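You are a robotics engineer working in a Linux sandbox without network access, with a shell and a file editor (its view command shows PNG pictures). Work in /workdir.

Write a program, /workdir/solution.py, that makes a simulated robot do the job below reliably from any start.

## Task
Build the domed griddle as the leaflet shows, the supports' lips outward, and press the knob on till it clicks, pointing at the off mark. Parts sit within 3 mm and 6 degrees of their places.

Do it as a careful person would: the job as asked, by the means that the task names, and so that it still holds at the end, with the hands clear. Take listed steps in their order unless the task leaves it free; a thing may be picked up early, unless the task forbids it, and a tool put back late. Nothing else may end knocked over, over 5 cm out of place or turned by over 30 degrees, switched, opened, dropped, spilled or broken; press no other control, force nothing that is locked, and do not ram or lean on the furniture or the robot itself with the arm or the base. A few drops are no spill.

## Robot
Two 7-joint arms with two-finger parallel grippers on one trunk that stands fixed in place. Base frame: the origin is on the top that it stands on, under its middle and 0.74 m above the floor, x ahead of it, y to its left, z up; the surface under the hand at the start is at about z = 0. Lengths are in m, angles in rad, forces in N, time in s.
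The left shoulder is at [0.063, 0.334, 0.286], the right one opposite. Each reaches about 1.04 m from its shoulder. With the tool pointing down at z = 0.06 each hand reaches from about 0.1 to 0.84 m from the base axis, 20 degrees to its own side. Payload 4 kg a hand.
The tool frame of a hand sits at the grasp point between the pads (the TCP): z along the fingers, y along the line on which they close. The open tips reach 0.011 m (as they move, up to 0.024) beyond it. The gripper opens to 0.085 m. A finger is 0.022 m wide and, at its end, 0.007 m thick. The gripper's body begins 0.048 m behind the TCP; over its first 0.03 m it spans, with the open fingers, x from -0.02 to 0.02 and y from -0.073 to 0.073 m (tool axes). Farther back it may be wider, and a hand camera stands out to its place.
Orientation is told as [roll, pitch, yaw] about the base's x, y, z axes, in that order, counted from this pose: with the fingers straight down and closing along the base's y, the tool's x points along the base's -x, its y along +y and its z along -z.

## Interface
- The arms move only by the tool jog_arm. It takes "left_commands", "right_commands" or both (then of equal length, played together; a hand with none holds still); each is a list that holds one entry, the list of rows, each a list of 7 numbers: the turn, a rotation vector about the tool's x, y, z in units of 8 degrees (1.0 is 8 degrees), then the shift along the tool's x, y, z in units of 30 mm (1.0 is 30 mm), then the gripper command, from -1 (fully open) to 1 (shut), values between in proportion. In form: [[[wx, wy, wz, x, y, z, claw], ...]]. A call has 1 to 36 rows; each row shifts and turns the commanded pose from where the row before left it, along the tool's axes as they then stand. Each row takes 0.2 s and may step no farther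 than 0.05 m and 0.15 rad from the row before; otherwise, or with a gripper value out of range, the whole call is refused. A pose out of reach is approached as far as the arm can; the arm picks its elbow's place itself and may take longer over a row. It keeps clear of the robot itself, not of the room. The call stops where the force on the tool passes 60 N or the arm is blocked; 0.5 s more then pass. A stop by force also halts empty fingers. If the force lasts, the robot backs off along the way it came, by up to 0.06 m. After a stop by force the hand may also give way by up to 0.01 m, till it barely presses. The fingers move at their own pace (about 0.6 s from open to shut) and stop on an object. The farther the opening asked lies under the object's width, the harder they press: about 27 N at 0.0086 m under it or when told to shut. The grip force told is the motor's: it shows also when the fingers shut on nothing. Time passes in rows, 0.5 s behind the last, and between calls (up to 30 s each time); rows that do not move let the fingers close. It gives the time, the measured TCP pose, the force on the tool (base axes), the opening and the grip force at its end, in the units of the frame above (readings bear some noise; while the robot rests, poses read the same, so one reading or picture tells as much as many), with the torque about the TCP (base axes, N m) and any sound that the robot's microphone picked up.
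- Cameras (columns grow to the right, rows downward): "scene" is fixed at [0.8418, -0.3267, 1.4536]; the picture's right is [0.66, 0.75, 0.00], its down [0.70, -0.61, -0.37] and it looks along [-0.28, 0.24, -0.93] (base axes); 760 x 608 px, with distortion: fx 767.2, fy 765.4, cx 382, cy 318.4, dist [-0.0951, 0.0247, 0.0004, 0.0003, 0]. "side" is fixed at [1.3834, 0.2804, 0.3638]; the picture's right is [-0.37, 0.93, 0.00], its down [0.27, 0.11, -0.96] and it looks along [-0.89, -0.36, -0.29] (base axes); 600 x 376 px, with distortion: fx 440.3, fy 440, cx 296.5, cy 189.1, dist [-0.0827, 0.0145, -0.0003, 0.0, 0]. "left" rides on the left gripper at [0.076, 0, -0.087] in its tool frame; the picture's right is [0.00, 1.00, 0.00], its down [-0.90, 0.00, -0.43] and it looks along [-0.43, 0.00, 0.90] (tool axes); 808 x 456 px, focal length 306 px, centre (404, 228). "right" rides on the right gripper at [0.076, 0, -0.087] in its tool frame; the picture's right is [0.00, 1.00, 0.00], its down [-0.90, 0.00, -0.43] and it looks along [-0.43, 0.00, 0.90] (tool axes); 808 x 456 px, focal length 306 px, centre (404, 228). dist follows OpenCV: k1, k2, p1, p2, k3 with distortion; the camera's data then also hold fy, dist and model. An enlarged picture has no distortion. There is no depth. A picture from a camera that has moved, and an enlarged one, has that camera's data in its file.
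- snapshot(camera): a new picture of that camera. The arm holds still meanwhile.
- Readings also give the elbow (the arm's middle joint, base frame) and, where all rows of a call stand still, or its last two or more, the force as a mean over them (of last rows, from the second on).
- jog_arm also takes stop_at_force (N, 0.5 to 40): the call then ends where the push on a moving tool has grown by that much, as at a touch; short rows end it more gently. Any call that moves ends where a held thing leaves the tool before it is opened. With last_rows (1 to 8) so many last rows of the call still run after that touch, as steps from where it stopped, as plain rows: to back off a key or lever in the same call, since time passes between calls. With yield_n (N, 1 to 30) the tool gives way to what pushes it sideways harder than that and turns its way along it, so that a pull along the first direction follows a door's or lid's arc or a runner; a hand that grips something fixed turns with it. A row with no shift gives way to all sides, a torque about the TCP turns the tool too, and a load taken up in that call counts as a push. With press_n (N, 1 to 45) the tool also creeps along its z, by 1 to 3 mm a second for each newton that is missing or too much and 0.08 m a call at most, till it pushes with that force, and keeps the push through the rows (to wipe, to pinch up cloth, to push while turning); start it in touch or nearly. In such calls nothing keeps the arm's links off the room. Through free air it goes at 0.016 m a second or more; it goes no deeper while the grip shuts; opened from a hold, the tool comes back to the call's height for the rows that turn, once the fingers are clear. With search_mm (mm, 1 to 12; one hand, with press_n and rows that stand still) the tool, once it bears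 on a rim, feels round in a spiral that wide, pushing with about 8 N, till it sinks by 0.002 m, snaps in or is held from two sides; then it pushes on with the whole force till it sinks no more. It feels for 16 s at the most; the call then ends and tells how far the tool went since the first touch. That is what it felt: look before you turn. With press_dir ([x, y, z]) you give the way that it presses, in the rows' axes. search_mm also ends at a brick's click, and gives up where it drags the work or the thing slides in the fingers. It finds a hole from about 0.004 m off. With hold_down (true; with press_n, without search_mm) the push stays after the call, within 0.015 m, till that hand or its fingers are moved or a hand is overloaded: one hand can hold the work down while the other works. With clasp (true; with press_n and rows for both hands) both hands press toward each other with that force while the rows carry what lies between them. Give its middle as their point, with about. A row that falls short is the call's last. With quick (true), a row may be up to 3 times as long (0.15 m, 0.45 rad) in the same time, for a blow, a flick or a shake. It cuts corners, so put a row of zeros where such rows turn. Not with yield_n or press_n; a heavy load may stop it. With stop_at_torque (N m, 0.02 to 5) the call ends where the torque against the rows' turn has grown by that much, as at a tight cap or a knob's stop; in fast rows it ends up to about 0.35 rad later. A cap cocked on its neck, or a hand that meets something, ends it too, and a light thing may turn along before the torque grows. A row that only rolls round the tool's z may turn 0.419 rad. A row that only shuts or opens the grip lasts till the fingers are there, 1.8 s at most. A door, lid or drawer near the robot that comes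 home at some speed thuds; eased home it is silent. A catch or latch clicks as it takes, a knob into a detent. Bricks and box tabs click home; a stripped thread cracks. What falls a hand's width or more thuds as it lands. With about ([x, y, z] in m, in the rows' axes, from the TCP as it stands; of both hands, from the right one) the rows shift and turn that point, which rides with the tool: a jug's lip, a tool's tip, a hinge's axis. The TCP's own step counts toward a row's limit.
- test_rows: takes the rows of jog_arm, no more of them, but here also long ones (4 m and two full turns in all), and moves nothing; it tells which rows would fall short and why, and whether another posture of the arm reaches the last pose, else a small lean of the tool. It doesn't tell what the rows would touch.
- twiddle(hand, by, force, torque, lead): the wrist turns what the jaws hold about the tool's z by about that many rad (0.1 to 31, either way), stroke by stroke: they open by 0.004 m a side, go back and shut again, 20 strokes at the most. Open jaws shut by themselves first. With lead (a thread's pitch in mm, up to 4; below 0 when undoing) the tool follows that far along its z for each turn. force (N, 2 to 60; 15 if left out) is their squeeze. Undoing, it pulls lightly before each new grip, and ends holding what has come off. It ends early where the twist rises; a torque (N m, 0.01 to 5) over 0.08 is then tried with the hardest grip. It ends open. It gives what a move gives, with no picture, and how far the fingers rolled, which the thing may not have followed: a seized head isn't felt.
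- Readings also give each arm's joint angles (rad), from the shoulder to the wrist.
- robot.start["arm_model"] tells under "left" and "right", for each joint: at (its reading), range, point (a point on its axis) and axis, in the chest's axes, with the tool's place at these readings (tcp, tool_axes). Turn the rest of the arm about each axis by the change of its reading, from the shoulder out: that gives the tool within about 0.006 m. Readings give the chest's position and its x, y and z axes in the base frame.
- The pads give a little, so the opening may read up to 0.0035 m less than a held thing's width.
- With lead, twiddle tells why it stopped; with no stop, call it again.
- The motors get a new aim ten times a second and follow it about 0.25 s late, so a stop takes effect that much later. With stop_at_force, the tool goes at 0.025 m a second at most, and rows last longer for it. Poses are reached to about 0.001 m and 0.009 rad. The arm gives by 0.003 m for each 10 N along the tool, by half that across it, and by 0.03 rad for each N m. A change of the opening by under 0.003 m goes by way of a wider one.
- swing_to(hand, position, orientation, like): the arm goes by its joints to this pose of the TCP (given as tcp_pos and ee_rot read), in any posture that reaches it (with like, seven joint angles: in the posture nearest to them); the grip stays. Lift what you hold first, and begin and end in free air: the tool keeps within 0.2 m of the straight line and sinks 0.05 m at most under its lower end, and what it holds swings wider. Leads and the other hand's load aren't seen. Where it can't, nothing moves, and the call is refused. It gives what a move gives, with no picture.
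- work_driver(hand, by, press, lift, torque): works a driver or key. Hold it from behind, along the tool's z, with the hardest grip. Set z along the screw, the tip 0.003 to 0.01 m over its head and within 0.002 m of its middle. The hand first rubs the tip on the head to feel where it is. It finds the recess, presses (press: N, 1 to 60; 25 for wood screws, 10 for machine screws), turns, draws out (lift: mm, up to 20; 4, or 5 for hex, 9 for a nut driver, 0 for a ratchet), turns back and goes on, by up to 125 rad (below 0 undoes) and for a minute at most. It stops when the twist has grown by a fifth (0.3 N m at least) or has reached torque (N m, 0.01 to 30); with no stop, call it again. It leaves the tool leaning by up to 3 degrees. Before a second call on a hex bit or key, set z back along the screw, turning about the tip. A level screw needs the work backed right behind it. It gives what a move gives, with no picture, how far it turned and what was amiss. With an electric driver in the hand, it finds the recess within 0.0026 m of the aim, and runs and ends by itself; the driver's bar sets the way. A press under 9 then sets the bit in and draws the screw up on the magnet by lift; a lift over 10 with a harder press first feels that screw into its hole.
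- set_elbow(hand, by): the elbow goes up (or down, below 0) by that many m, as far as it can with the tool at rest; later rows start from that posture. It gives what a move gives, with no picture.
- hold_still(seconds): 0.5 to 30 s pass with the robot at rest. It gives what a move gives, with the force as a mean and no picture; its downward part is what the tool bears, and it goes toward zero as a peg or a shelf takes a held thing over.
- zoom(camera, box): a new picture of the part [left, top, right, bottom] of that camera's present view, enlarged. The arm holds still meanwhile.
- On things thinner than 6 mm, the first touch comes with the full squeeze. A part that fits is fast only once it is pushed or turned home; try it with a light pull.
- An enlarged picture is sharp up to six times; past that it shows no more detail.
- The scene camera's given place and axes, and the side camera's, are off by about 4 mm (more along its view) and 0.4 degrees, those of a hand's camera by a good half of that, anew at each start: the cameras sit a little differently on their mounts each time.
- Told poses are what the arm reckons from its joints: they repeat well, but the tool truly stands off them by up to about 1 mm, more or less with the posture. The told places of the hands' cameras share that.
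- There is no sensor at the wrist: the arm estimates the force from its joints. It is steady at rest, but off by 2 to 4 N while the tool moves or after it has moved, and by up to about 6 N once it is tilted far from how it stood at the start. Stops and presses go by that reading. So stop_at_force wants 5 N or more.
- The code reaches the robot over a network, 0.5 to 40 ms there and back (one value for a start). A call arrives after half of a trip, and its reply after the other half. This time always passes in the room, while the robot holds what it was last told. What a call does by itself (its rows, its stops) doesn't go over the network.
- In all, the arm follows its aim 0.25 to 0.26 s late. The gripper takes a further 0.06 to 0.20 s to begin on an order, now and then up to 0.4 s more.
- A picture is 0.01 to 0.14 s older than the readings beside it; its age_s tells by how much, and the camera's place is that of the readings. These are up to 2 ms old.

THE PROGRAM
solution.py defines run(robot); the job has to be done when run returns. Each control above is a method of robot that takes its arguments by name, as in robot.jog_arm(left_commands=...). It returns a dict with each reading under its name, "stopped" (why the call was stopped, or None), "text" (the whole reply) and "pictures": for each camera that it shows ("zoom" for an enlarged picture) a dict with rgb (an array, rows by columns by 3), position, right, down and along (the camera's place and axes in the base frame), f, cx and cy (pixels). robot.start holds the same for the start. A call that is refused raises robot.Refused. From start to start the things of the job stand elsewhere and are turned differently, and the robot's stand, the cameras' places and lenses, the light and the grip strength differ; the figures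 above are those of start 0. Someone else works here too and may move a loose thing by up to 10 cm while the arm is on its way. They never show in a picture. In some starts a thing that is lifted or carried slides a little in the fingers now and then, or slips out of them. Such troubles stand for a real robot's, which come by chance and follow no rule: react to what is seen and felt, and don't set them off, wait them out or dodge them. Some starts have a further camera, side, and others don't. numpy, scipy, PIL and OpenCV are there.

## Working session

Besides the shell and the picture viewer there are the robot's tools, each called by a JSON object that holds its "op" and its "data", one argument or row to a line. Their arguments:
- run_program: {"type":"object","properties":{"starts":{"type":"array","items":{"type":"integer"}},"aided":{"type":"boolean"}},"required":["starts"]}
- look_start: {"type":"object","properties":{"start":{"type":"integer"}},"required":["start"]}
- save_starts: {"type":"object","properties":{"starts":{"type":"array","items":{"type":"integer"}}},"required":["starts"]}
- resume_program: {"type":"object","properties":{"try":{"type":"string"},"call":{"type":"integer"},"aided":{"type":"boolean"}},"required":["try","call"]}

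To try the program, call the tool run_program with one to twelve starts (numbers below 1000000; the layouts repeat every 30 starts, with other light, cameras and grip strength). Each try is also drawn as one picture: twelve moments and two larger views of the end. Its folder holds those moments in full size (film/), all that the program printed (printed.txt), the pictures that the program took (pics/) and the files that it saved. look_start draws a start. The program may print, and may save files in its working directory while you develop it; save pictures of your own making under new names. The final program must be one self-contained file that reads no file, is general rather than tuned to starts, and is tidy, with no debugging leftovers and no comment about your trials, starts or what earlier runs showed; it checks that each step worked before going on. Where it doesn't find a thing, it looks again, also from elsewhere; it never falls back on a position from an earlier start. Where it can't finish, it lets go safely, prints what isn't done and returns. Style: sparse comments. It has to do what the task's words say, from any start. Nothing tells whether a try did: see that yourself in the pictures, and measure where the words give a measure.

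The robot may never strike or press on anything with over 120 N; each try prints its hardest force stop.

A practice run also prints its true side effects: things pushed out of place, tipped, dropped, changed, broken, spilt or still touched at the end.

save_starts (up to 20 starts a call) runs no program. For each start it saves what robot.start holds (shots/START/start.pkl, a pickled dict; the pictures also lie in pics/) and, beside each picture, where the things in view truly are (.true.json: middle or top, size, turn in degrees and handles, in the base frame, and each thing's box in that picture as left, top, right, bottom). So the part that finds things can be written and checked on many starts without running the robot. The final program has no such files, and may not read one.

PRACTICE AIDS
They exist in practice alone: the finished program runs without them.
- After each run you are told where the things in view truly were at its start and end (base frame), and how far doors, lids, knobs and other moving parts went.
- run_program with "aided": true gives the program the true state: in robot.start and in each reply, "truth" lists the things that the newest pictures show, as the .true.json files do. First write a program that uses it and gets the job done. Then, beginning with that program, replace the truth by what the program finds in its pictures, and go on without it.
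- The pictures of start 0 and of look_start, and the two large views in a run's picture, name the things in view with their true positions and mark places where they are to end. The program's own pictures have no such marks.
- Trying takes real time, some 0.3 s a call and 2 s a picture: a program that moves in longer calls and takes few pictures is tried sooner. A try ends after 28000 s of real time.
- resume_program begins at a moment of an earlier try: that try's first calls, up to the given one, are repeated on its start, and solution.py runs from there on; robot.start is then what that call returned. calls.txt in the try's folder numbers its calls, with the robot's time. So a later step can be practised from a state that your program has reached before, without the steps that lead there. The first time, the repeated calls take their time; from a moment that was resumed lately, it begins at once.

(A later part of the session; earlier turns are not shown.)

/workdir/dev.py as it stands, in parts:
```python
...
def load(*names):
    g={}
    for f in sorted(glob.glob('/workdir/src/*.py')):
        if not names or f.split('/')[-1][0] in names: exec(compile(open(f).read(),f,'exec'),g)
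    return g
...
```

```bash
cd /workdir && cat src/l_finder.py
```

```text
# ---------------------------------------------------------------- keeping track of things

# How many there are of each kind, and the score from which a sighting counts; big things come first.
WANTED = {"base": (1, 0.4), "dome": (1, 0.25), "leaflet": (1, 0.4), "rack": (1, 0.35), "ring": (1, 0.45),
          "support": (3, 0.3), "cap": (1, 0.42), "body": (1, 0.48), "knob": (1, 0.5)}


def fills(thing, place):
    """Whether a part is in the place, not counting turns that make no difference."""
    T = inv(place) @ thing.pose
    idle = yaw_of(T) - (0 if thing.kind in ROUND else wrap(yaw_of(T), PI if thing.kind == "dome" else 2 * PI))
    distance, angle = apart(frame(yaw=idle), T)
    return distance < 0.0025 and angle < 0.085


def distance_between(one, another):
    return np.linalg.norm(one.middle - another.middle)


class Finder(Mover):
    """Keeps what is known of the room up to date."""

    def __init__(self, robot):
        super().__init__(robot)
        self.refuted, self.unseen, self.focus, self.searches = [], [], None, 0

    def behind(self, views, thing):
        """The views, told what may hide the thing."""
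        carried = [(load.thing.shape, self.rig.tool(hand) @ load.grip) for hand, load in self.rig.loads().items()
                   if load.thing is not thing]
        near = [(t.shape, t.pose) for t in self.room.things if t is not thing and not t.rough
                and distance_between(t, thing) < t.shape.radius + thing.shape.radius + 0.06]
        for view in views:
            view.blockers = carried + near
        return views

    def missing(self, kind):
        return WANTED[kind][0] - len(self.room.all(kind))

    def candidates(self, kind, views, count):
        """The likeliest places on the table for one more thing of that kind."""
        room = self.room
        taken = [t.middle for t in room.things if t.kind in PAINT] + [p for k, p in self.refuted if k == kind]

        def allowed(points, _):
            free = room.inland(points) > 0
            for middle in taken if kind in PAINT else ():
                free &= np.linalg.norm(points - middle * [1, 1, 0], axis=-1) > 0.028
            return free

        views = [copy.copy(view) for view in views]
        covers = [t for t in room.things if t.kind not in (*PAINT, "rack") or t.seat is not None]
        for view in views:
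            view.clear = view.draw(view.clear.copy(), [apply(t.pose, s) for t in covers for s in t.shape.solids], 0)
        return scan(kind, views, room.table[:2, 3], 0.72, 0.004 if kind in PAINT else 0.006, allowed, count)

    def spot(self, views):
        """Adds the missing things that the views show."""
        for kind, (_, sure) in WANTED.items():
            for score, T in self.candidates(kind, views, self.missing(kind)) if self.missing(kind) else ():
                if score > sure:
                    thing = Thing(kind, T)
                    if kind not in PAINT:
                        thing.pose = fit_pose(thing.shape, T, self.behind(views, thing), LEVEL, ROUGH)[0]
                    self.room.things.append(thing)

    def survey(self):
        rig, room = self.rig, self.room
        views = [rig.view(camera, rig.state["pictures"][camera]) for camera in ("scene", *HANDS)]
        room.table = scan("table", views, (0.35, 0), 0.5, 0.012)[0][1]
        self.spot(views)
        room.set_walls()

    def plan_search(self, focus):
        """Takes every place on the table and on the base as not yet looked at; those near the focus come first."""
        room = self.room
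        places = apply(room.table, patch((-0.58, 0.58), (-0.405, 0.405), 0.012, (30, 21)))
        places = places[np.min([t.distance(places) for t in room.things if t.kind not in PAINT], 0) > 0.012]
        tops = [apply(base.pose, patch((-0.08, 0.08), (-0.1, 0.1), PLATE + 0.045, (4, 5))) for base in room.all("base")]
        self.unseen, self.focus, self.refuted = np.vstack([places, *tops]), focus * [1, 1, 0], []

    def forget(self, thing):
        """Drops a thing that isn't where it was thought to be."""
        self.room.things.remove(thing)
        if thing.studied or not len(self.unseen):
            self.plan_search(thing.middle)
        if not thing.studied:
            self.refuted.append((thing.kind, thing.middle))

    def in_sight(self, view, points):
        view.blockers = [(thing.shape, thing.pose) for thing in self.room.things]
        return view.unblocked(points) & view.holds(view.project(points), 25)

    def comb(self, kind, hand, view, places):
        """Takes a closer look at the likeliest places in a hand's view, on the table and on the base."""
        poses = [T for score, T in self.candidates(kind, [view], 4) if score > 0.1 and view.scale(T[:3, 3]) > 550]
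        poses += [frame((x, y, PLATE)) for x, y, z in places if z > PLATE]
        taken = [t.middle for t in self.room.things if t.kind in PAINT] + [p for k, p in self.refuted if k == kind]
        sightings = [self.examine(Thing(kind, T), [view], 0.03) for T in poses]
        things = [Thing(kind, seen.pose) for seen in sorted(sightings, key=lambda seen: -seen.score) if seen.edges > 0.2]
        for thing in [t for t in things if all(np.linalg.norm(t.middle - place) > 0.012 for place in taken)][:2]:
            views = [self.rig.zoom(hand, thing.middle, 0.055)]
            if self.examine(thing, views, 0.02) or self.examine(thing, views, 0.02, LEANING):
                if all(np.linalg.norm(thing.middle - place) > 0.012 for place in taken):
                    return self.room.things.append(thing)

    def look_further(self, kind, overview):
        """Looks from close by at the next place, rather at one that is hidden in the overview."""
        places = self.unseen
        point = places[np.argmin(np.linalg.norm(places - self.focus, axis=1) + 0.1 * self.in_sight(overview, places))]
        done = np.linalg.norm(places - point, axis=1) < 0.045
        self.unseen = places[~done]
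        if any(len(self.room.lookouts(hand, point, 0.28)[0]) for hand in HANDS):
            hand = self.visit(point, 0.28)
            view = self.rig.snapshot(hand)
            done |= self.in_sight(view, places) & (np.linalg.norm(places - view.eye, axis=1) < 0.42)
            self.unseen = places[~done]
            if kind in PAINT:
                self.comb(kind, hand, view, places[done])
            self.spot([view])

    def search(self, kind):
        """Looks from place to place till all things of that kind are known; returns the loose ones."""
        if self.missing(kind) and not len(self.unseen) and self.searches < 3:
            self.plan_search(self.room.table[:3, 3])
            self.searches += 1
        while self.missing(kind) and len(self.unseen):
            overview = self.rig.snapshot("scene")
            self.spot([overview])
            if self.missing(kind):
                self.look_further(kind, overview)
        if not self.room.loose(kind):
            raise Trouble(f"the {kind} is nowhere to be seen")
        return self.room.loose(kind)

    def move_base(self, T):
        base = self.room.one("base")
        for thing in self.room.things:
            if thing.seat is not None:
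                thing.pose = T @ inv(base.pose) @ thing.pose
        base.pose = T

    def calibrate(self, hand):
        """Finds how the hand's camera sits on its mount, from three views of the base."""
        rig, (base,), views = self.rig, self.search("base"), []
        for offset in circle(0.04, PLATE, 3):
            self.visit(apply(base.pose, offset), 0.27, [hand], views)
            views += self.behind([rig.snapshot(hand)], base)
        self.move_base(scan("base", views, base.middle, 0.13, 0.004)[0][1])

        def poses(x):
            T = base.pose @ frame((*x[6:8], 0), yaw=x[8])
            return [view.told @ inv(nudge(x[:6])) @ inv(view.told) @ T for view in views]

        spread = [0.003] * 3 + [0.005] * 3 + [0.005, 0.005, 0.05]
        x, share = fit_edges(base.shape, self.behind(views, base), poses, spread, (0.008,) + COARSE)
        if share < 0.35:
            raise Trouble("the base doesn't show clearly")
        rig.fixes[hand] = nudge(x[:6])
        self.move_base(base.pose @ frame((*x[6:8], 0), yaw=x[8]))

    def measure_base(self, views, reaches=COARSE):
        base = self.room.one("base")
        T, share = fit_pose(base.shape, base.pose, self.behind(views, base), LEVEL, reaches)
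        if share < 0.35:
            T = scan("base", [views[0], self.rig.snapshot("scene")], base.middle, 0.13, 0.004)[0][1]
            T, share = fit_round(base.shape, T, views, LEVEL, 0.01)
            if share < 0.35:
                raise Trouble("the base doesn't show clearly")
        self.move_base(T)

    def measure_dome(self, views):
        dome = self.room.one("dome")
        T, share = fit_round(dome.shape, dome.pose, self.behind(views, dome), LEVEL, 0.012)
        if share < 0.45:
            rough = scan("dome", views, dome.middle, 0.14, 0.004)[0][1]
            T, share = max((T, share), fit_round(dome.shape, rough, views, LEVEL, 0.012),
                           fit_round(dome.shape, dome.pose, views, LEANING, 0.012), key=lambda fit: fit[1])
        if share < 0.35:
            self.forget(dome)
            raise Trouble("the dome isn't where it was")
        dome.pose, dome.studied = T, True

    def examine(self, thing, views, within, spread=RESTING):
        """Finds how a loose part lies, near where it is thought to be."""
        room, kind, (x, y, z) = self.room, thing.kind, thing.middle
        holes = [room.one("base").pose @ seat for seat in room.free_seats(kind)]
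        if kind == "support":
            holes += [rack.pose @ T for rack in room.all("rack") for T in RACK_HOLES]
        holes = [T for T in holes if np.linalg.norm(T[:2, 3] - (x, y)) < within + 0.015]
        solid = [t for t in room.things if t.kind in ("base", "dome", "rack", "leaflet") or t.seat is not None]
        levels = [PLATE * (z > PLATE - 0.004)]
        levels += [t.top for t in solid if t.kind in ("rack", "body", *ROUND) and t.distance([x, y, t.top]) < 0.01][-1:]
        rolls = ROLLS[kind] + (LEANS[kind == "support"] if spread is LEANING else ())
        poses = [T for level in levels for roll in rolls
                 for T in rests(kind, (x, y, level), roll, 15 if kind == "support" or roll[0] % 180 else 360)]
        poses += [T @ frame(yaw=yaw) for T in holes for yaw in (0, PI)]

        twins = [t.middle for t in room.all(kind) if t is not thing and not t.rough]

        def intrusion(T):
            points = apply(T, thing.shape.points[::5])
            if any(np.linalg.norm(apply(T, thing.shape.middle) - twin) < 0.01 for twin in twins):
                return np.inf
            depths = -np.min([t.distance(points) + 0.008 * (t.kind == "leaflet") for t in solid], 0)
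            for hole in holes:
                depths[np.linalg.norm((points - hole[:3, 3])[:, :2], axis=1) < min(thing.shape.half[0] + 0.003, 0.022)] = 0
            return max(depths.max(), -points[:, 2].min(), -room.inland(points.mean(0)))

        seen = identify(kind, self.behind(views, thing), poses + [thing.pose], within, spread, intrusion)
        if seen:
            thing.pose, thing.rough = seen.pose, False
        return seen

    def look_round(self, thing, view):
        """Brings what stands near the thing up to date."""
        room = self.room
        for fixture in room.loose("rack", "leaflet"):
            views = self.behind([view], fixture)
            if fixture.distance(thing.middle) < 0.15 and len(edge_samples(fixture.shape, fixture.pose, view)[0]) > 90:
                T, share = fit_round(fixture.shape, fixture.pose, views, LEVEL, 0.008)
                fixture.pose = T if share > 0.4 else fixture.pose
        for near in room.loose(*PAINT):
            if near is not thing and distance_between(near, thing) < 0.13:
                seen = self.examine(near, [view], 0.025)
                if not seen and seen.colour < 0.3 and view.unblocked(near.middle + near.shape.radius * BALL).all():
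                    room.things.remove(near)
                    self.plan_search(near.middle)
        self.spot([view])

    def study(self, thing, hands=HANDS):
        """Looks at a loose part and its neighbours from close by; from two sides if it may lean on something."""
        rig = self.rig
        if not any(len(self.room.lookouts(hand, thing.middle, 0.22)[0]) for hand in HANDS):
            self.forget(thing)
            raise Trouble(f"the {thing.kind} is out of reach")
        hand = self.visit(thing.middle, 0.22, hands)
        self.look_round(thing, rig.snapshot(hand))
        views = [rig.zoom(hand, thing.middle, 0.06)]
        seen = self.examine(thing, views, 0.028)
        if not seen or seen.edges < (0.65 if thing.trail else 0.5):
            views.append(rig.zoom(self.visit(thing.middle, 0.22, HANDS, views), thing.middle, 0.06))
            level = self.examine(thing, views, 0.028)
            leaning = self.examine(thing, views, 0.028, LEANING)
            if level and (leaning.edges < level.edges + 0.1 or leaning.score < level.score):
                thing.pose = level.pose
            elif not (level or leaning or seen or self.examine(thing, views[1:], 0.028)):
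                self.forget(thing)
                raise Trouble(f"the {thing.kind} isn't where it was")
        thing.studied = True

    def sits(self, thing, hand):
        """Whether the hand's camera shows the part on its seat."""
        place = self.room.one("base").pose @ thing.seat
        views = self.behind([self.rig.zoom(hand, apply(place, thing.shape.middle), 0.045)], thing)
        seen = identify(thing.kind, views, [place, place @ frame(yaw=PI)], 0.004, SEATED)
        if seen:
            thing.pose = seen.pose
        return bool(seen) and fills(thing, place)

    def check(self, thing):
        """Takes a closer look, from two sides if need be, at a part that may not sit right."""
        views = []
        for _ in range(2):
            hand = self.visit(thing.middle, 0.2, HANDS, views)
            views = [self.rig.snapshot(hand)]
            self.measure_base(views)
            if self.sits(thing, hand):
                return
        thing.seat = None
        raise Trouble(f"the {thing.kind} doesn't sit right")
```

```bash
cd /workdir && cat src/m_job.py; cat devhook.py
```

```text
# ---------------------------------------------------------------- the job

# How far above its seat a part is still clear of it.
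ENTRY = {"body": 0.029, "ring": 0.009, "cap": 0.008, "support": 0.011, "knob": 0.014}


class Job(Finder):
    """Fits the parts in the leaflet's order."""

    def places(self, kind):
        """Where a part of that kind may go on the base, as pairs of a seat and a pose."""
        return [(seat, T) for seat in self.room.free_seats(kind) for T in turns_of(kind, seat)]

    def plan_part(self, thing, hands=HANDS):
        """A move straight to a seat; a knob has to show its pointer for that."""
        if thing.kind == "knob" and thing.pose[2, 2] < 0.9:
            return None
        return plan_move(self.room, thing, [self.room.one("base").pose @ T for _, T in self.places(thing.kind)], hands)

    def plan_detour(self, thing, hands=HANDS):
        return plan_aside(self.room, thing, hands)

    def choose(self, kind):
        """Plans the next move: a part to its seat if possible, else that part or a neighbour to an open spot."""
        room, things = self.room, sorted(self.search(kind), key=lambda thing: len(thing.trail))
        for thing in (thing for thing in things if thing in room.things):
            plan = self.plan_part(thing)
            hands = [plan.hand] if plan and not thing.trail else HANDS
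            self.study(thing, hands)
            for seat in room.free_seats(kind):
                if kind != "knob" and fills(thing, room.one("base").pose @ seat):
                    thing.seat = seat
                    return None, None
            plan = self.plan_part(thing, hands) or self.plan_part(thing)
            if plan:
                return plan, self.plan_part
        for thing in (thing for thing in things if thing in room.things):
            near = [t for t in room.loose(*PAINT) if distance_between(t, thing) < 0.13]
            for mover in sorted(near, key=lambda t: distance_between(t, thing) + 0.05 * len(t.trail)):
                plan = self.plan_detour(mover)
                if plan:
                    return plan, self.plan_detour
        for thing in room.loose(kind):
            thing.studied = False
            self.forget(thing)
        raise Trouble(f"no grip suits the {kind}")

    def take(self, plan, replan):
        """Picks a part up, after a last look at it; returns the plan that it was done by."""
        rig, room, thing = self.rig, self.room, plan.thing
        for tolerance in (1, 1.5, 2.5):
            hand, before = plan.hand, thing.pose
            rig.fingers({hand: plan.opening})
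            self.go(hand, plan.start)
            if not self.examine(thing, [rig.zoom(hand, thing.middle, 0.045)], 0.012):
                raise Trouble(f"the {thing.kind} isn't where it was")
            if thing.kind in ROUND or thing.kind == "knob" and thing.pose[2, 2] < 0.9:
                thing.pose = thing.pose @ frame(yaw=yaw_of(inv(thing.pose) @ before))
            distance, angle = apart(before, thing.pose)
            if distance < 0.004 * tolerance and angle < 0.2 * tolerance:
                break
            plan = replan(thing, [hand])
            if plan is None:
                raise Trouble(f"no grip suits the {thing.kind}")
        else:
            raise Trouble(f"the {thing.kind} doesn't show clearly")
        tool = thing.pose @ plan.tool
        near, far = backed_off(tool, 0.115)
        met = rig.move(hand, far) or rig.move(hand, near, tool, stride=0.005, stop_at_force=7)
        if not met:
            rig.fingers({hand: 0})
        if met or abs(rig.gap(hand) - plan.width + 0.001) > 0.003:
            rig.arms[hand].shunned.append(plan.start)
            raise Trouble("the hand met something" if met else f"the {thing.kind} isn't gripped")
        rig.held[hand] = Plan(thing=thing, grip=inv(plan.tool))
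        room.things.remove(thing)
        if rig.move(hand, near, far, stride=0.015):
            raise Trouble("the lift was stopped")
        return plan

    def in_hand(self, hand, view):
        """Finds how the part sits in the fingers now; returns by how much that has changed."""
        load = self.rig.held[hand]
        kind, shape, before = load.thing.kind, load.thing.shape, load.grip
        down, view.blockers = unit(view.tool[2, :3] * [-1, 0, -1]), []
        pivot = frame(apply(before, GRIPS[kind][2] * Z), np.c_[np.cross(Y, down), Y, down])
        spread = (0.001, 0.0005, 0.004, 0.01, 0.1, 0.02, 0.2 if kind in ("body", "knob") else 1e-4)
        matcher = Matcher(kind, view, apply(view.tool @ before, shape.middle), 0)

        def fit(guess):
            def grip(x):
                return pivot @ nudge(x) @ inv(pivot) @ guess @ frame(yaw=x[6])

            x, share = fit_edges(shape, [view], lambda y: [view.tool @ grip(y)], spread, COARSE[1:])
            score, colour, _ = matcher.slide(view.tool @ grip(x), 0)
            return Sighting(score=score, colour=colour, edges=share, pose=grip(x))

        seen = fit(before)
        slides = [pivot @ nudge([x, 0, z, 0, pitch, 0]) @ inv(pivot) @ before
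                  for x, z, pitch in corners((-0.006, 0, 0.006), (-0.006, 0, 0.006), (-0.3, 0, 0.3))]
        rival = max(map(fit, slides + [before @ frame(yaw=PI)]), key=lambda s: s.score)
        if rival.score > 1.15 * seen.score or not seen:
            seen = rival
        if not seen:
            raise Trouble(f"the {kind} doesn't show in the fingers")
        load.grip = seen.pose
        return apart(before, load.grip)

    def bring(self, hand, goals):
        """Brings the held part over the handiest of the goals, and returns its index."""
        rig, load = self.rig, self.rig.held[hand]
        tools = np.array(goals) @ inv(load.grip)
        for _ in range(3):
            cost, start = approaches(self.room, hand, tools, rig.gap(hand) + 0.008, 0.15, beneath(self.room, load.thing))
            if np.isfinite(cost).any() and self.reach(hand, start[cost.argmin()]):
                return cost.argmin()
        raise Trouble(f"the {load.thing.kind} can't be put there with this grip")

    def withdraw(self, hands):
        tools = {hand: self.rig.tool(hand) for hand in hands}
        self.rig.move_together({hand: backed_off(T, max(0.14, T[2, 3] + 0.065)) for hand, T in tools.items()}, 0.015)

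    def release(self):
        """Lets go of the load where it is."""
        rig, loads = self.rig, self.rig.loads()
        hand, load = next(iter(loads.items()))
        load.thing.pose, rig.held = rig.tool(hand) @ load.grip, dict.fromkeys(HANDS)
        self.room.things.append(load.thing)
        rig.fingers({hand: rig.gap(hand) + (0.01 if load.thing.kind in PAINT else 0.016) for hand in loads})
        self.withdraw(loads)

    def ease_down(self):
        """Lowers the load straight down till it bears, and lets go."""
        rig, loads = self.rig, self.rig.loads()
        height = min(apply(rig.tool(hand) @ load.grip, load.thing.shape.vertices)[:, 2].min() for hand, load in loads.items())
        rig.move_together({hand: [raised(rig.tool(hand), -height - 0.012)] for hand in loads}, 0.004, stop_at_force=6)
        self.release()

    def set_down(self, hand, goals):
        tool = goals[self.bring(hand, goals)] @ inv(self.rig.held[hand].grip)
        self.rig.move(hand, raised(tool, 0.03), stride=0.02)
        self.ease_down()

    def insert(self, hand):
        """Puts the held part on its seat, lets go and looks at it."""
        rig, base, load = self.rig, self.room.one("base"), self.rig.held[hand]
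        thing, entry, places = load.thing, ENTRY[load.thing.kind], self.places(load.thing.kind)
        seat, misses = None, 0
        for _ in range(6):
            if seat is None:
                seat, place = places[self.bring(hand, [base.pose @ T for _, T in places])]
                before = base.pose
                self.measure_base([rig.snapshot(hand)])
                if apart(before, base.pose)[0] > 0.01:
                    seat = None
                    continue
            rig.move(hand, raised(base.pose @ place, entry + 0.012) @ inv(load.grip), stride=0.02, rest=1)
            both = np.array([apply(rig.tool(hand) @ load.grip, thing.shape.middle), apply(base.pose @ seat, entry * Z)])
            views, before = [rig.snapshot(hand), rig.zoom(hand, both, 0.035)], base.pose
            distance, angle = self.in_hand(hand, views[1])
            self.measure_base(views, FINE)
            if distance > 0.006 or angle > 0.15 or apart(before, base.pose)[0] > 0.01:
                self.withdraw([hand])
                seat = None
            elif self.lower(hand, base.pose @ place @ inv(load.grip), misses):
                rig.heard = ""
                self.release()
                if "pop" in rig.heard:
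                    raise Trouble(f"the {thing.kind} came off again")
                thing.seat = seat
                if not self.sits(thing, hand):
                    self.check(thing)
                return
            else:
                misses += 1
        raise Trouble(f"the {thing.kind} doesn't go in")

    def lower(self, hand, tool, misses):
        """Lowers the held part till it bears; tells whether it went home, and if not lifts it again."""
        rig, kind = self.rig, self.rig.held[hand].thing.kind
        rig.settle(hand, raised(tool, ENTRY[kind] + 0.004))
        rig.heard = ""
        touched = rig.move(hand, raised(tool, -0.008), stride=0.002, stop_at_force=7)

        def home():
            clicked = kind != "knob" or "snap" in rig.heard or "click" in rig.heard
            slack = min(0.0035 + 0.001 * misses, 0.6 * ENTRY[kind])
            return touched and clicked and rig.tool(hand)[2, 3] < tool[2, 3] + slack

        if touched and not home():
            rig.press(hand, 12, **({"search_mm": 3} if misses else {}))
        if home():
            return True
        rig.move(hand, raised(rig.tool(hand), tool[2, 3] + ENTRY[kind] + 0.012 - rig.tool(hand)[2, 3]), stride=0.01)
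        return False

    def fit_part(self, kind):
        plan, replan = self.choose(kind)
        if plan:
            plan.thing.trail.append(plan.thing.middle)
            plan = self.take(plan, replan)
            if replan == self.plan_part:
                self.insert(plan.hand)
            else:
                self.set_down(plan.hand, [plan.goal])

    def inspect(self):
        """Makes sure that all is still in place before the dome covers it."""
        room = self.room
        hand = self.visit(apply(room.one("base").pose, PLATE * Z), 0.25)
        self.measure_base([self.rig.snapshot(hand)])
        shown = [t for t in room.things if t.seat is not None and t.kind in ("cap", "support", "knob")]
        for thing in [thing for thing in shown if not self.sits(thing, hand)]:
            self.check(thing)

    def take_dome(self, plan):
        """Grips the dome as planned, after a last look at it."""
        rig, room, dome = self.rig, self.room, self.room.one("dome")
        rig.fingers({hand: way.opening for hand, way in plan.grips.items()})
        (first, way), *rest = plan.grips.items()
        self.go(first, *way.track[:1 if rest else None:2])
        for hand, way in rest:
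            if not self.travel(hand, way.track[0]):
                self.go(hand, way.track[0])
                if not self.travel(first, plan.grips[first].track[0]):
                    raise Trouble("the arms are in each other's way")
        before = dome.pose
        self.measure_dome([rig.snapshot(hand) for hand in plan.grips])
        if apart(before, dome.pose)[0] > 0.012:
            raise Trouble("the dome has moved")
        tools = {hand: dome.pose @ way.tool for hand, way in plan.grips.items()}
        ways = {hand: backed_off(tool, dome.pose[2, 3] + 0.12) for hand, tool in tools.items()}
        if (rig.move_together({hand: ways[hand][1:] for hand in ways}) or
                rig.move_together({hand: (ways[hand][0], tools[hand]) for hand in ways}, 0.005, 2, stop_at_force=7)):
            raise Trouble("a hand met something")
        rig.fingers(dict.fromkeys(tools, 0))
        if any(abs(rig.gap(hand) - way.width + 0.001) > 0.004 for hand, way in plan.grips.items()):
            raise Trouble("the dome isn't gripped")
        room.things.remove(dome)
        for hand in tools:
            rig.held[hand] = Plan(thing=dome, grip=inv(rig.aims[hand]) @ dome.pose)

    def carry(self, *poses, stride=0.02, rest=0, **options):
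        """Takes the held dome through the poses."""
        rig, loads = self.rig, self.rig.loads()
        poses = [next(rig.aims[hand] @ load.grip for hand, load in loads.items()), *poses]

        def paths(*steps):
            path = sum((line(A, B, *steps) for A, B in zip(poses, poses[1:])), [])
            return {hand: [T @ inv(load.grip) for T in path + path[-1:] * rest] for hand, load in loads.items()}

        if not rig.reaches(paths(0.04, 0.15)):
            for hand in loads:
                rig.arms[hand].shunned.append(rig.joints(hand))
            raise Trouble("the arms can't carry the dome that way")
        return rig.jog(paths(stride, 0.06), **options)

    def seat_dome(self, place):
        """Lines the held dome up with its place on the base, lowers it onto the supports and checks it."""
        rig, base, dome = self.rig, self.room.one("base"), self.rig.held["left"].thing
        for _ in range(2):
            views, dome.pose = [rig.snapshot(hand) for hand in HANDS], rig.tool("left") @ rig.held["left"].grip
            self.measure_base(views)
            T, share = fit_round(dome.shape, dome.pose, self.behind(views, dome), HELD, 0.006)
            if share < 0.3:
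                raise Trouble("the dome doesn't show in the fingers")
            for hand in HANDS:
                rig.held[hand].grip = inv(rig.aims[hand]) @ T
            self.carry(raised(base.pose @ place, 0.016), stride=0.01, rest=2)
        self.carry(raised(base.pose @ place, -0.005), stride=0.002, stop_at_force=6)
        self.release()
        if not self.dome_sits([rig.snapshot(hand) for hand in HANDS]):
            raise Trouble("the dome may not sit right")

    def dome_sits(self, views):
        base, dome = self.room.one("base"), self.room.one("dome")
        self.measure_base(views)
        dome.pose, share = fit_round(dome.shape, dome.pose, self.behind(views, dome), HELD, 0.006)
        if share > 0.3 and fills(dome, base.pose @ SEATS["dome"][0]):
            dome.seat = SEATS["dome"][0]
        return dome.seat is not None

    def fit_dome(self):
        room, base, (dome,) = self.room, self.room.one("base"), self.search("dome")
        on_base = np.linalg.norm((dome.middle - base.middle)[:2]) < 0.15
        if not on_base:
            self.inspect()
        views = [self.rig.snapshot(self.visit(dome.middle, 0.3))]
        if on_base and self.dome_sits(views):
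            return
        self.measure_dome(views)
        goals = [base.pose @ T for _, T in self.places("dome")]
        plan = plan_carry(room, dome, dome.pose, goals) or plan_drag(room, dome, goals)
        if plan is None:
            raise Trouble("the dome is out of reach")
        self.take_dome(plan)
        if self.carry(*plan.path, rest=2):
            raise Trouble("the dome met something")
        if len(plan.grips) == 2:
            self.seat_dome(inv(base.pose) @ plan.goal)
        else:
            self.carry(plan.goal, rest=1)
            self.release()

    def recover(self):
        """Puts down what is held, and takes the hands up and away from things."""
        rig, room = self.rig, self.room
        for hand, load in rig.loads().items():
            if load.thing.kind in PAINT:
                if rig.tool(hand)[2, 3] < 0.13:
                    self.withdraw([hand])
                load.thing.pose = rig.tool(hand) @ load.grip
                rolls = 0 * X, np.degrees(turn_vector(load.thing.pose[:3, :3]))
                self.set_down(hand, [T for roll in rolls for T in resting_places(room, load.thing, roll)])
        if rig.loads():
            self.ease_down()
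        for hand in HANDS:
            if rig.claws[hand] == 1:
                rig.fingers({hand: rig.gap(hand) + 0.012})
            if rig.tool(hand)[2, 3] < 0.14 and room.travel_leeway(hand, rig.joints(hand)[None])[0] < 0.85:
                self.withdraw([hand])

    def attempt(self, step, *arguments):
        """Runs a step; tells whether it went without trouble."""
        try:
            step(*arguments)
        except (Trouble, LookupError, ValueError, cv2.error) as trouble:
            print(f"Trouble: {trouble}")
            if isinstance(trouble, Slip):
                self.plan_search(trouble.place)
            return False
        return True

    def advance(self, kind):
        self.recover()
        for hand in HANDS:
            if hand not in self.rig.fixes:
                self.calibrate(hand)
        if kind == "dome":
            self.fit_dome()
        else:
            self.fit_part(kind)

    def undone(self):
        return [kind for kind in SEATS if self.room.free_seats(kind)]

    def build(self):
        self.survey()
        troubles = 0
        for _ in range(70):
            if self.undone() and troubles < 30:
                troubles += not self.attempt(self.advance, self.undone()[0])
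        if not self.attempt(self.recover) and self.rig.loads():
            self.attempt(self.ease_down)
        print("Not done: " + ", ".join(self.undone()) if self.undone() else "The griddle is built.")


def run(robot):
    Job(robot).build()


# ================= dev tracing =================
import pickle, time, traceback
np.set_printoptions(precision=4, suppress=True, linewidth=200)
LOG = open("log.txt", "w")
DEV = SimpleNamespace(truth={}, rig=None, n=0, views=[], calls=0)
def log(*a):
    print(f"[{DEV.calls:3d} {DEV.rig.state['clock'] if DEV.rig else 0:6.1f}]", *a, file=LOG, flush=True)
def mm(v): return np.round(np.array(v) * 1e3, 1)
def ps(T): return f"{mm(T[:3,3])} yaw{np.degrees(yaw_of(T)):.1f} up{np.round(T[2,:3],2)}"
class Spy:
    def __init__(s, robot): s.robot = robot; s.start = robot.start; s.Refused = robot.Refused; s.note(robot.start)
    def note(s, r):
        for t in r.get("truth", []) or []:
            k = t["name"].split()[-1]
            L = DEV.truth.setdefault(k, [])
            L[:] = [u for u in L if k == "support" and np.linalg.norm(np.array(u["centre"]) - t["centre"]) > 0.01] + [t]
    def __getattr__(s, name):
        def f(**k):
            DEV.calls += 1
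            try: r = getattr(s.robot, name)(**k)
            except s.robot.Refused as e: log("REFUSED", name, e, {a: np.round(b, 2) for a, b in k.items() if a in ("position", "like")}, k.get("hand"), [DEV.rig.joints(h) for h in HANDS]); raise
            s.note(r)
            if name == "test_rows": log("  . test", r["text"][:200])
            elif name not in ("zoom", "snapshot"):
                hs = [h for h in HANDS if h + "_commands" in k or k.get("hand") == h]
                o = {a: b for a, b in k.items() if "commands" not in a and a not in ("position", "orientation", "like", "hand", "press_dir")}
                n = max([len(k[h + "_commands"][0]) for h in HANDS if h + "_commands" in k] + [0])
                log("  .", name[:5], n, *[f"{a[:5]}={b}" for a, b in o.items()], *[f"{h[0]}{mm(r[h+'_tcp_pos'])} F{np.round(r[h+'_ft_force'],1)} g{r[h+'_finger_gap']}" for h in hs],
                    f"dq{np.abs(np.array(k['like'])-r[k['hand']+'_joint angles']).max():.2f}" if "like" in k else "", "STOP " + r["stopped"].split(";")[0][8:110].replace("the force on the tool changed by as much as was asked", "touch") if r["stopped"] else "", "HEARD " + str(r["heard"]) if r.get("heard") else "",
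                    *[l[:200] for l in r["text"].split("\n") if not l.startswith(("left", "right", "clock", "chest", "heard", "stopped")) and l.strip()], *[l[:200] for l in r["text"].split("\n") if "short" in l])
            return r
        return f
def versus(kind, T):
    c = apply(T, SHAPES[kind].middle); L = DEV.truth.get(kind, [])
    if not L: return ""
    t = min(L, key=lambda t: np.linalg.norm(c - t["centre"]))
    return f" ERR{mm(c - t['centre'])} dyaw{np.degrees(wrap(yaw_of(T) - np.radians(t['yaw']))):.1f} tilt{t['tilt']}"
def trace(owner, name, show=None):
    f = getattr(owner, name) if owner else globals()[name]
    def g(*a, **k):
        t0 = time.process_time()
        if not show: log(">", name, *[x.kind if isinstance(x, Thing) else x for x in a[1:] if isinstance(x, (Thing, str))])
        try: r = f(*a, **k)
        except Trouble as e: log("!", name, e); raise
        except Exception: log("!!!", traceback.format_exc()); raise
        if show: log(name, show(r, *a, **k), f"{time.process_time()-t0:.1f}s")
        return r
    setattr(owner, name, g) if owner else globals().__setitem__(name, g)
def draw_fit(tag, shape, T, view):
    im = view.rgb.copy(); im[view.clear == 0] = im[view.clear == 0] // 4 * 3 + np.array([0, 0, 60], "u1")
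    for u in edge_samples(shape, T, view)[1]: cv2.circle(im, (int(u[0] * 16), int(u[1] * 16)), 12, (0, 255, 0), -1, cv2.LINE_AA, 4)
    DEV.n += 1; cv2.imwrite(f"f{DEV.calls:03d}_{DEV.n:03d}_{tag}.jpg", im[..., ::-1], [cv2.IMWRITE_JPEG_QUALITY, 88])
def kind_of(shape): return [k for k, s in SHAPES.items() if s is shape][0]
_view = Rig.view
def dump_things(): return [(t.kind, t.pose, None if t.seat is None else [s is t.seat for s in SEATS[t.kind]].index(True)) for t in DEV.room.things]
def view(self, camera, picture, wide=True):
    DEV.rig = self; v = DEV.last = _view(self, camera, picture, wide); v.tag = DEV.calls
    pic = {k: x for k, x in picture.items() if k != "rgb"}
    DEV.views.append(dict(call=DEV.calls, camera=camera, pic=pic, png=cv2.imencode(".png", picture["rgb"])[1], clear=cv2.imencode(".png", v.clear)[1], fix=self.fixes.get(camera), tool=v.tool, tint=self.tints.get(camera), wide=wide,
                          held={h: (l.thing.kind, l.grip) for h, l in self.held.items() if l}, things=dump_things(), table=DEV.room.table, walls=DEV.room.walls, q={h: self.joints(h) for h in HANDS}, truth={k: list(x) for k, x in DEV.truth.items()}))
    return v
Rig.view = view
_room = Room.__init__
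def room_init(self, rig): _room(self, rig); DEV.room = self; DEV.rig = rig
Room.__init__ = room_init
def show_examine(r, s, thing, views, *a, **k):
    draw_fit("ex_" + thing.kind, thing.shape, r.pose, views[-1])
    return f"{thing.kind} {bool(r)} col{r.colour:.2f} edg{r.edges:.2f} {ps(r.pose)}{versus(thing.kind, r.pose)}"
trace(Finder, "examine", show_examine)
def show_base(r, s, views, *a, **k):
    b = s.room.one("base"); draw_fit("base", b.shape, b.pose, views[-1]); return f"{ps(b.pose)}{versus('base', b.pose)} share{DEV.share:.2f}"
trace(Finder, "measure_base", show_base)
_fe = fit_edges
def fit_edges(*a, **k):
    r = _fe(*a, **k); DEV.share = r[1]; DEV.x = r[0]; return r
_fp = fit_round
def fit_round(shape, T, views, *a, **k):
    r = _fp(shape, T, views, *a, **k)
    log(kind_of(shape), "fit", ps(r[0]), versus(kind_of(shape), r[0]), f"share{r[1]:.2f}")
    if shape is SHAPES["dome"]:
        for v in views: draw_fit("dome", shape, r[0], v)
    return r
_id = identify
def identify(*a, **k): DEV.seen = _id(*a, **k); return DEV.seen
_cal = Finder.calibrate
def cal(s, hand):
    new = hand not in s.rig.fixes; _cal(s, hand)
    if new: log("calibrate", hand, mm(DEV.x[:3]), np.degrees(DEV.x[3:6]), f"share{DEV.share:.2f}", ps(s.room.one("base").pose), versus("base", s.room.one("base").pose))
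Finder.calibrate = cal
def show_held(r, s, hand, view, *a, **k):
    l = s.rig.held[hand]; draw_fit("held_" + l.thing.kind, l.thing.shape, view.tool @ l.grip, view)
    return f"{l.thing.kind} change {r[0]*1e3:.1f}mm {np.degrees(r[1]):.1f}deg {versus(l.thing.kind, view.tool @ l.grip)}"
trace(Job, "in_hand", show_held)
trace(None, "plan_move", lambda r, room, t, goal, *a, **k: f"{t.kind} " + (f"{r.hand} goal{ps(r.goal)} c{r.cost:.1f} w{r.width} lean{np.degrees(np.arccos(-0.99999*(t.pose @ r.tool)[2,2])):.0f} q{np.round(r.start,2)}" if r else "NONE"))
for n in ("plan_carry", "plan_drag"): trace(None, n, lambda r, *a, **k: "NONE" if not r else f"c{r.cost:.1f} {ps(r.goal)} " + " ".join(f"{h} w{g.width} lean{np.degrees(np.arccos(-0.99999*g.tool[2,2])):.0f} q{np.round(g.track[0],2)}..{np.round(g.track[-1],2)}" for h, g in r.grips.items()))
_route = Room.route
def route(s, hand, goal):
    t0 = time.process_time(); r = _route(s, hand, goal)
    if r is None or len(r) > 1: log("route", hand, r and len(r), f"{time.process_time()-t0:.1f}s")
    return r
Room.route = route
trace(Rig, "settle", lambda r, s, hand, T, *a: f"{mm(s.tool(hand)[:3,3]-T[:3,3])} {np.round(np.degrees(turn_vector(s.tool(hand)[:3,:3] @ T[:3,:3].T)),2)}")
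_spot = Finder.spot
def spot(s, views):
    n = len(s.room.things); _spot(s, views)
    for t in s.room.things[n:]: log("spotted", t.kind, ps(t.pose), versus(t.kind, t.pose))
Finder.spot = spot
def show_sits(r, s, thing, *a):
    draw_fit("sits_" + thing.kind, thing.shape, DEV.seen.pose, DEV.last)
    return f"{thing.kind} {r} off {ps(inv(s.room.one('base').pose @ thing.seat) @ DEV.seen.pose)} col{DEV.seen.colour:.2f} edg{DEV.seen.edges:.2f}{versus(thing.kind, DEV.seen.pose)}"
trace(Job, "sits", show_sits)
trace(Job, "lower", lambda r, s, hand, tool, *a: f"{r} {mm(s.rig.tool(hand)[:3,3]-tool[:3,3])}")
trace(Job, "carry", lambda r, s, *a, **k: " ".join(f"q{np.round(s.rig.joints(h),2)}" for h in HANDS))
for n in ("fit_part", "fit_dome", "take", "set_down", "check", "inspect", "ease_down"): trace(Job, n)
for n in ("study", "comb", "forget"): trace(Finder, n)
FORCE = 0.0
DOME_SLIP = True
_carry = Job.carry
def carry(s, *poses, **k):
    if DOME_SLIP and len(s.rig.loads()) == 2 and len(poses) == 2 and not hasattr(DEV, "domed"):
        DEV.domed = True; _carry(s, poses[0], between(poses[0], poses[1], DEV.rng.choice([0.05, 0.3, 0.6, 0.95])))
        DEV.pending = HANDS[DEV.rng.integers(2)]; drop(s.rig)
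    return _carry(s, *poses, **k)
Job.carry = carry
_take = Job.take
def take(s, plan, replan):
    plan = _take(s, plan, replan)
    if not hasattr(DEV, "rng"): DEV.rng = np.random.default_rng(int(s.rig.robot.start["pictures"]["scene"]["rgb"].astype(int).sum())); DEV.forced = []
    if DEV.rng.random() < FORCE and DEV.forced.count(plan.thing.kind) < 1 + (plan.thing.kind == "support"):
        DEV.forced.append(plan.thing.kind); DEV.pending = plan.hand
        if DEV.rng.random() < 0.55: drop(s.rig)
    return plan
def drop(rig):
    hand, DEV.pending = DEV.pending, None; log("FORCED DROP", rig.held[hand].thing.kind, mm(rig.tool(hand)[:3, 3]))
    rig.robot.robot.jog_arm(**{hand + "_commands": [[[0] * 6 + [max(-1, 1 - (rig.gap(hand) + 0.02) / 0.0425)]] * 3]})
    rig.robot.robot.jog_arm(**{hand + "_commands": [[[0] * 6 + [1]]]}); DEV.calls += 2
    rig.move(hand, rig.aims[hand], rest=1)
_swing = Rig.swing
def swing(s, hand, goal):
    if getattr(DEV, "pending", None) == hand and s.held[hand]:
        DEV.pending = None; _swing(s, hand, s.joints(hand) + DEV.rng.uniform(0.3, 1) * (goal - s.joints(hand))); DEV.pending = hand; drop(s)
    _swing(s, hand, goal)
Rig.swing = swing
Job.take = take
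_run = run
def run(robot):
    try: _run(Spy(robot))
    except Exception: log(traceback.format_exc()); print(traceback.format_exc()[-600:])
    finally:
        pickle.dump(DEV.views, open("views.pkl", "wb")); print("calls", DEV.calls, "clock", DEV.rig.state["clock"])
```

```bash
cd /workdir && cat replay.py ed.py lg.sh build.sh; ls runs/021_start9 | tail -30; ./lg.sh 021_start9 216 260 220 | head -70
```

```text
from dev import *
G=load(); globals().update(G)
np.set_printoptions(precision=2,suppress=True,linewidth=170)
def views_in(run):
    return pickle.load(open(f'/workdir/runs/{run}/views.pkl','rb'))
def view_of(d):
    v=View(dict(d['pic'],rgb=cv2.imdecode(d['png'],1)),d['fix'],d['tool']); v.clear=cv2.imdecode(d['clear'],0)
    if d['tint'] is not None: sort_colours(v,d['tint'])
    return v
def finder_of(d):
    f=Job.__new__(Job); f.rig=SimpleNamespace(held=dict.fromkeys(HANDS),loads=dict,arms={},fixes={}); r=f.room=Room.__new__(Room); r.things=[]; r.table=d['table']; r.walls=d['walls']; f.refuted=[]; f.tour=[]
    for k,T,seat in d['things']:
        t=Thing(k,T); t.seat=None if seat is None else SEATS[k][seat]; r.things.append(t)
    return f
def err(d,kind,T):
    c=apply(T,SHAPES[kind].middle); L=d['truth'].get(kind,[])
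    if not L: return None
    t=min(L,key=lambda t:np.linalg.norm(c-t['centre'])); return np.r_[(c-t['centre'])*1e3,np.degrees(wrap(yaw_of(T)-np.radians(t['yaw']))),t['tilt']]
def sub(f,a,b):
    s=open(f).read(); assert s.count(a)==1,(f,a,s.count(a)); open(f,'w').write(s.replace(a,b))
def cut(f,a,b,new):
    s=open(f).read(); i=s.index(a); j=s.index(b,i); open(f,'w').write(s[:i]+new+s[j:])
A,B,C,D,E_,F_,G_,H,I,J,K,L,M=['src/'+n+'.py' for n in 'a_head b_shapes c_models d_view e_find f_arm g_room h_grips i_dome j_rig k_worker l_finder m_job'.split()]
#!/bin/sh
# lg.sh run from to : log lines between call numbers
awk -v a=$2 -v b=$3 '{n=substr($0,2,3)+0} n>=a && n<=b' runs/$1/log.txt | grep -v "examine.*False.*edg0.[012]" | sed -e 's/  */ /g; s/\[ /[/g; s/ \]/]/g; s/^\[\([0-9]*\) [0-9.]*\]/\1/; s/ up\[-\?0\. -\?0\. 1\.\]//; s/ [0-9.]*s$//; s/ q\[.*//' | cut -c1-${4:-170}
#!/bin/sh
cd /workdir; cat src/*.py > solution.py
[ "$1" = dev ] && cat devhook.py >> solution.py
python3 -m py_compile solution.py && rm -rf __pycache__
f198_064_base.jpg
f199_065_sits_cap.jpg
f200_066_sits_support.jpg
f201_067_sits_support.jpg
f202_068_sits_support.jpg
f203_069_sits_knob.jpg
f205_070_base.jpg
f206_071_sits_knob.jpg
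f208_072_dome.jpg
f208_073_dome.jpg
f208_074_dome.jpg
f213_075_dome.jpg
f213_076_dome.jpg
f229_077_base.jpg
f229_078_dome.jpg
f229_079_dome.jpg
f229_080_dome.jpg
f229_081_dome.jpg
f431_082_base.jpg
f431_083_dome.jpg
f431_084_dome.jpg
f431_085_dome.jpg
f431_086_dome.jpg
film
film.png
log.txt
pics
printed.txt
solution.py
views.pkl
216 . jog_a 1 l[736.9 80.8 35.4] F[-1. -1.6 1.] g0.0182 r[809. -169.3 35.5] F[1.1 -1.1 -0.6] g0.0175 
217 . test every row is in reach
218 . jog_a 23 l[335. 50.8 151.8] F[1.7 -2.9 -1.4] g0.0175 r[581.8 -31.7 149.9] F[1. 0.2 -4.] g0.0182 
218 carry
218 FORCED DROP dome [335. 50.8 151.8]
221 . jog_a 2 l[334.9 50.8 150.4] F[0.9 -0.8 0.] g0.0 
221 ! fit_dome the dome slipped out of the fingers
221 > ease_down
222 . jog_a 32 stop_=6 r[582.6 -30.6 140.3] F[0.3 0. -3.3] g0.0175 STOP in row 5 (right hand): touch 
223 . jog_a 1 r[582.2 -30.7 140.8] F[-1.2 -0.4 -0.4] g0.034 
224 . jog_a 6 r[580.1 -35.7 206.3] F[-0.1 -0.5 -1.9] g0.034 
225 . jog_a 1 l[334.9 50.8 150.4] F[0.7 -0.9 0.] g0.0119 
225 > fit_dome
225 route left 2
226 . swing 0 l[316.7 69.3 206.1] F[0.7 -1.1 0.7] g0.0119 dq0.01 
227 . swing 0 l[50.2 73.3 329.9] F[0.3 -1.1 0.9] g0.0119 dq0.07 
228 . swing 0 r[455.3 36.7 326.2] F[0. -0.8 -2.4] g0.034 dq0.02 
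229 measure_base [449.1 38.6 -0.1] yaw165.7 ERR[0. 0.6 2.4] dyaw0.7 tilt0 share0.71
229 dome fit [460.6 11.4 102.9] yaw165.3 up[-0.02 0. 1.] ERR[-4.8 -4.4 32.2] dyaw2.3 tilt19 share0.28
229 dome fit [460.6 11.3 102.9] yaw165.4 up[-0.02 0. 1.] ERR[-4.7 -4.5 32.2] dyaw2.4 tilt19 share0.27
229 dome fit [486.7 -46.2 0.] yaw169.6 ERR[21.7 -62.2 -70.7] dyaw6.6 tilt19 share0.32
229 dome fit [457.6 19.6 103.3] yaw164.3 up[-0.12 0.04 0.99] ERR[-10.3 5.4 32.4] dyaw1.3 tilt19 share0.30
229 > forget dome
229 ! fit_dome the dome isn't where it was
229 > fit_dome
231 . swing 0 r[471.8 50.1 261.2] F[0.1 -1.2 -1.2] g0.034 dq0.03 
234 . swing 0 r[585.4 -58.3 188.4] F[-0.9 -0.5 -1.5] g0.034 dq0.01 
237 . swing 0 r[625.4 -139.1 188.3] F[-0.4 -1. -1.3] g0.034 dq0.02 
240 . swing 0 r[398.9 174.3 261.8] F[0.5 -0.9 -1.4] g0.034 dq0.05 
243 . swing 0 r[586.4 -185.3 747.7] F[1.3 -0.7 -0.4] g0.034 dq0.05 
244 . swing 0 l[351.7 -222.7 188.2] F[0.4 -0.6 -0.1] g0.0119 dq0.02 
247 . swing 0 l[279.7 -29.8 188.7] F[1.1 -0.7 -0.5] g0.0119 dq0.01 
250 . swing 0 l[668.1 45.2 185.6] F[-0.4 -1.5 1.2] g0.0119 dq0.02 
253 . swing 0 l[480.8 288.2 188.7] F[1.8 -1.2 -0.1] g0.0119 dq0.02 
256 . swing 0 l[400.3 328.7 188.4] F[1.4 -1.2 0.] g0.0119 dq0.01 
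259 . swing 0 l[320.5 369.3 188.2] F[1. 0.8 1.3] g0.0119 dq0.03 
```

```bash
cd /workdir && ./lg.sh 021_start20 216 250 220 | head -50; python -c "
import pickle
for s in (9,20):
    V=pickle.load(open(f'runs/021_start{s}/views.pkl','rb'))
    print(s,[(v['call'],v['camera']) for v in V if v['call']>215][:30])
    v=[v for v in V if v['call']>226][0]
    print(v['truth']['dome'], v['truth']['base'])
"
```

```text
216 dome fit [413.5 430.1 0.] yaw131.2 ERR[-0.5 0.1 -0.6] dyaw0.2 tilt0 share0.63
217 . jog_a 1 l[334.2 520.1 120.8] F[-2.9 1.5 -1.1] g0.0852 r[483.1 317.4 120.9] F[-0.5 0.5 0.3] g0.0321 
218 . jog_a 22 stop_=7 l[328.8 527.4 28.9] F[-1.4 0.2 -0.5] g0.0852 r[493.8 327.5 33.9] F[-1.1 0.2 0.9] g0.0321 
219 . jog_a 1 l[328.6 527.2 29.] F[0.3 -0.7 1.9] g0.0681 r[494. 327.6 34.] F[-1.9 -0.9 3.8] g0.018 
220 . test every row is in reach
221 . jog_a 21 l[238.4 244.2 142.2] F[-3.1 2.2 -3.] g0.0681 r[497.9 245.6 148.8] F[2.3 -1.5 -0.2] g0.018 
221 carry
221 FORCED DROP dome [238.4 244.2 142.2]
224 . jog_a 2 l[239.8 244.3 142.3] F[-0.3 0. -0.7] g0.0 
224 ! fit_dome the dome slipped out of the fingers
224 > ease_down
225 . jog_a 32 stop_=6 r[500.7 246.1 121.] F[0.6 -1.5 -2.9] g0.0177 STOP in row 9 (right hand): touch 
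226 . jog_a 1 r[500.8 246.1 121.2] F[1.1 -0.3 0.5] g0.0333 
227 . jog_a 6 r[501.1 235.9 186.9] F[0.5 -0.9 0.2] g0.0333 
228 . jog_a 1 l[239.8 244.3 142.2] F[0.2 0.9 -1.] g0.012 
228 > fit_dome
229 . swing 0 r[280.2 -198.6 238.4] F[2. 0. 1.5] g0.0333 dq0.04 
230 . swing 0 l[394.6 258. 310.4] F[0.6 0.1 -0.2] g0.012 dq0.05 
231 measure_base [323.3 148.4 0.5] yaw-144.4 ERR[0.2 1.5 3.] dyaw-0.4 tilt0 share0.77
231 dome fit [371.9 255.6 87.2] yaw-175.7 ERR[-15.1 -4.4 51.5] dyaw7.3 tilt22 share0.18
231 dome fit [372. 256. 87.2] yaw-175.7 ERR[-15. -4. 51.5] dyaw7.3 tilt22 share0.19
231 dome fit [385.3 250. 0.] yaw1.1 ERR[-1.7 -10. -35.7] dyaw-175.9 tilt22 share0.43
231 dome fit [380.7 257.1 86.8] yaw178.6 up[0.11 -0.02 0.99] ERR[-3.2 -3.6 50.9] dyaw1.6 tilt22 share0.22
231 plan_carry NONE
231 plan_carry NONE
231 plan_carry NONE
231 plan_carry NONE
231 plan_carry NONE
231 plan_carry c2.9 [336.1 130.3 82.3] yaw35.6 left w0.018 lean15
231 plan_drag c0.5 [385.3 290. 0.] yaw-13.9 left w0.068 lean0
232 . jog_a 1 l[394.4 257.8 309.9] F[0.7 0.1 0.7] g0.0852 
233 . swing 0 l[515.9 253. 120.] F[0.7 0.7 0.7] g0.0852 dq0.01 
234 dome fit [373.9 251.2 0.] yaw1.2 ERR[-13.1 -8.8 -35.7] dyaw-175.8 tilt22 share0.26
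234 dome fit [370.8 253.4 0.] yaw0.0 ERR[-16.2 -6.6 -35.7] dyaw-177.0 tilt22 share0.29
234 dome fit [386.3 261.8 0.3] yaw-4.7 up[0.06 0.02 1.] ERR[-2.4 1.4 -35.4] dyaw178.3 tilt22 share0.32
234 > forget dome
234 ! fit_dome the dome isn't where it was
234 > fit_dome
235 spotted dome [378.3 258.5 0.] yaw4.4 ERR[-8.7 -1.5 -35.7] dyaw-172.6 tilt22
236 . swing 0 l[402.2 249.6 223.] F[-0.4 0.2 0.1] g0.0852 dq0.01 
237 measure_base [322.6 147.9 0.5] yaw-144.3 ERR[-0.6 0.9 3.] dyaw-0.3 tilt0 share0.51
237 dome fit [377.8 251.9 -0.1] yaw1.8 ERR[-9.2 -8.1 -35.8] dyaw-175.2 tilt22 share0.19
237 dome fit [377.3 261.3 -0.1] yaw-3.4 ERR[-9.6 1.3 -35.8] dyaw179.6 tilt22 share0.25
237 dome fit [385.8 256.4 -0.] yaw-0.8 ERR[-1.2 -3.6 -35.7] dyaw-177.8 tilt22 share0.30
237 dome fit [376.8 259.6 -0.6] yaw-3.4 up[-0.01 -0.09 1.] ERR[-9.8 2.1 -36.4] dyaw179.6 tilt22 share0.28
237 > forget dome
237 ! fit_dome the dome isn't where it was
237 > fit_dome
239 . swing 0 l[430.4 285.3 188.1] F[-0.9 0.1 1.2] g0.0852 dq0.02 
240 spotted dome [380.1 247.8 0.] yaw2.7 ERR[-6.9 -12.2 -35.7] dyaw-174.3 tilt22
9 [(229, 'right'), (230, 'scene'), (232, 'right'), (233, 'scene'), (235, 'right'), (236, 'scene'), (238, 'right'), (239, 'scene'), (241, 'right'), (242, 'scene'), (245, 'left'), (246, 'scene'), (248, 'left'), (249, 'scene'), (251, 'left'), (252, 'scene'), (254, 'left'), (255, 'scene'), (257, 'left'), (258, 'scene'), (260, 'left'), (261, 'scene'), (263, 'left'), (264, 'scene'), (267, 'right'), (268, 'scene'), (270, 'right'), (271, 'scene'), (273, 'left'), (274, 'scene')]
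[{'name': 'griddle dome', 'centre': [0.465, 0.016, 0.098], 'size': [0.278, 0.2, 0.055], 'yaw': 163.0, 'tilt': 19, 'foot_top_z': [0.017, 0.178]}] [{'name': 'griddle base', 'centre': [0.449, 0.038, 0.034], 'size': [0.23, 0.275, 0.067], 'yaw': 165.0, 'tilt': 0, 'foot_top_z': [0.0, 0.067]}]
20 [(216, 'right'), (231, 'left'), (234, 'left'), (235, 'scene'), (237, 'left'), (238, 'scene'), (240, 'left'), (242, 'left'), (245, 'left'), (246, 'scene'), (248, 'left'), (249, 'scene'), (251, 'left'), (253, 'left'), (256, 'left'), (257, 'scene'), (259, 'left'), (262, 'left'), (263, 'scene'), (265, 'left'), (268, 'left'), (269, 'scene'), (271, 'left'), (272, 'scene'), (274, 'left'), (276, 'left'), (279, 'left'), (280, 'scene'), (282, 'left'), (283, 'scene')]
[{'name': 'griddle dome', 'centre': [0.387, 0.26, 0.063], 'size': [0.278, 0.2, 0.055], 'yaw': 177.0, 'tilt': 22, 'foot_top_z': [-0.021, 0.147]}] [{'name': 'griddle base', 'centre': [0.323, 0.147, 0.034], 'size': [0.23, 0.275, 0.067], 'yaw': -144.0, 'tilt': 0, 'foot_top_z': [0.0, 0.067]}]
```

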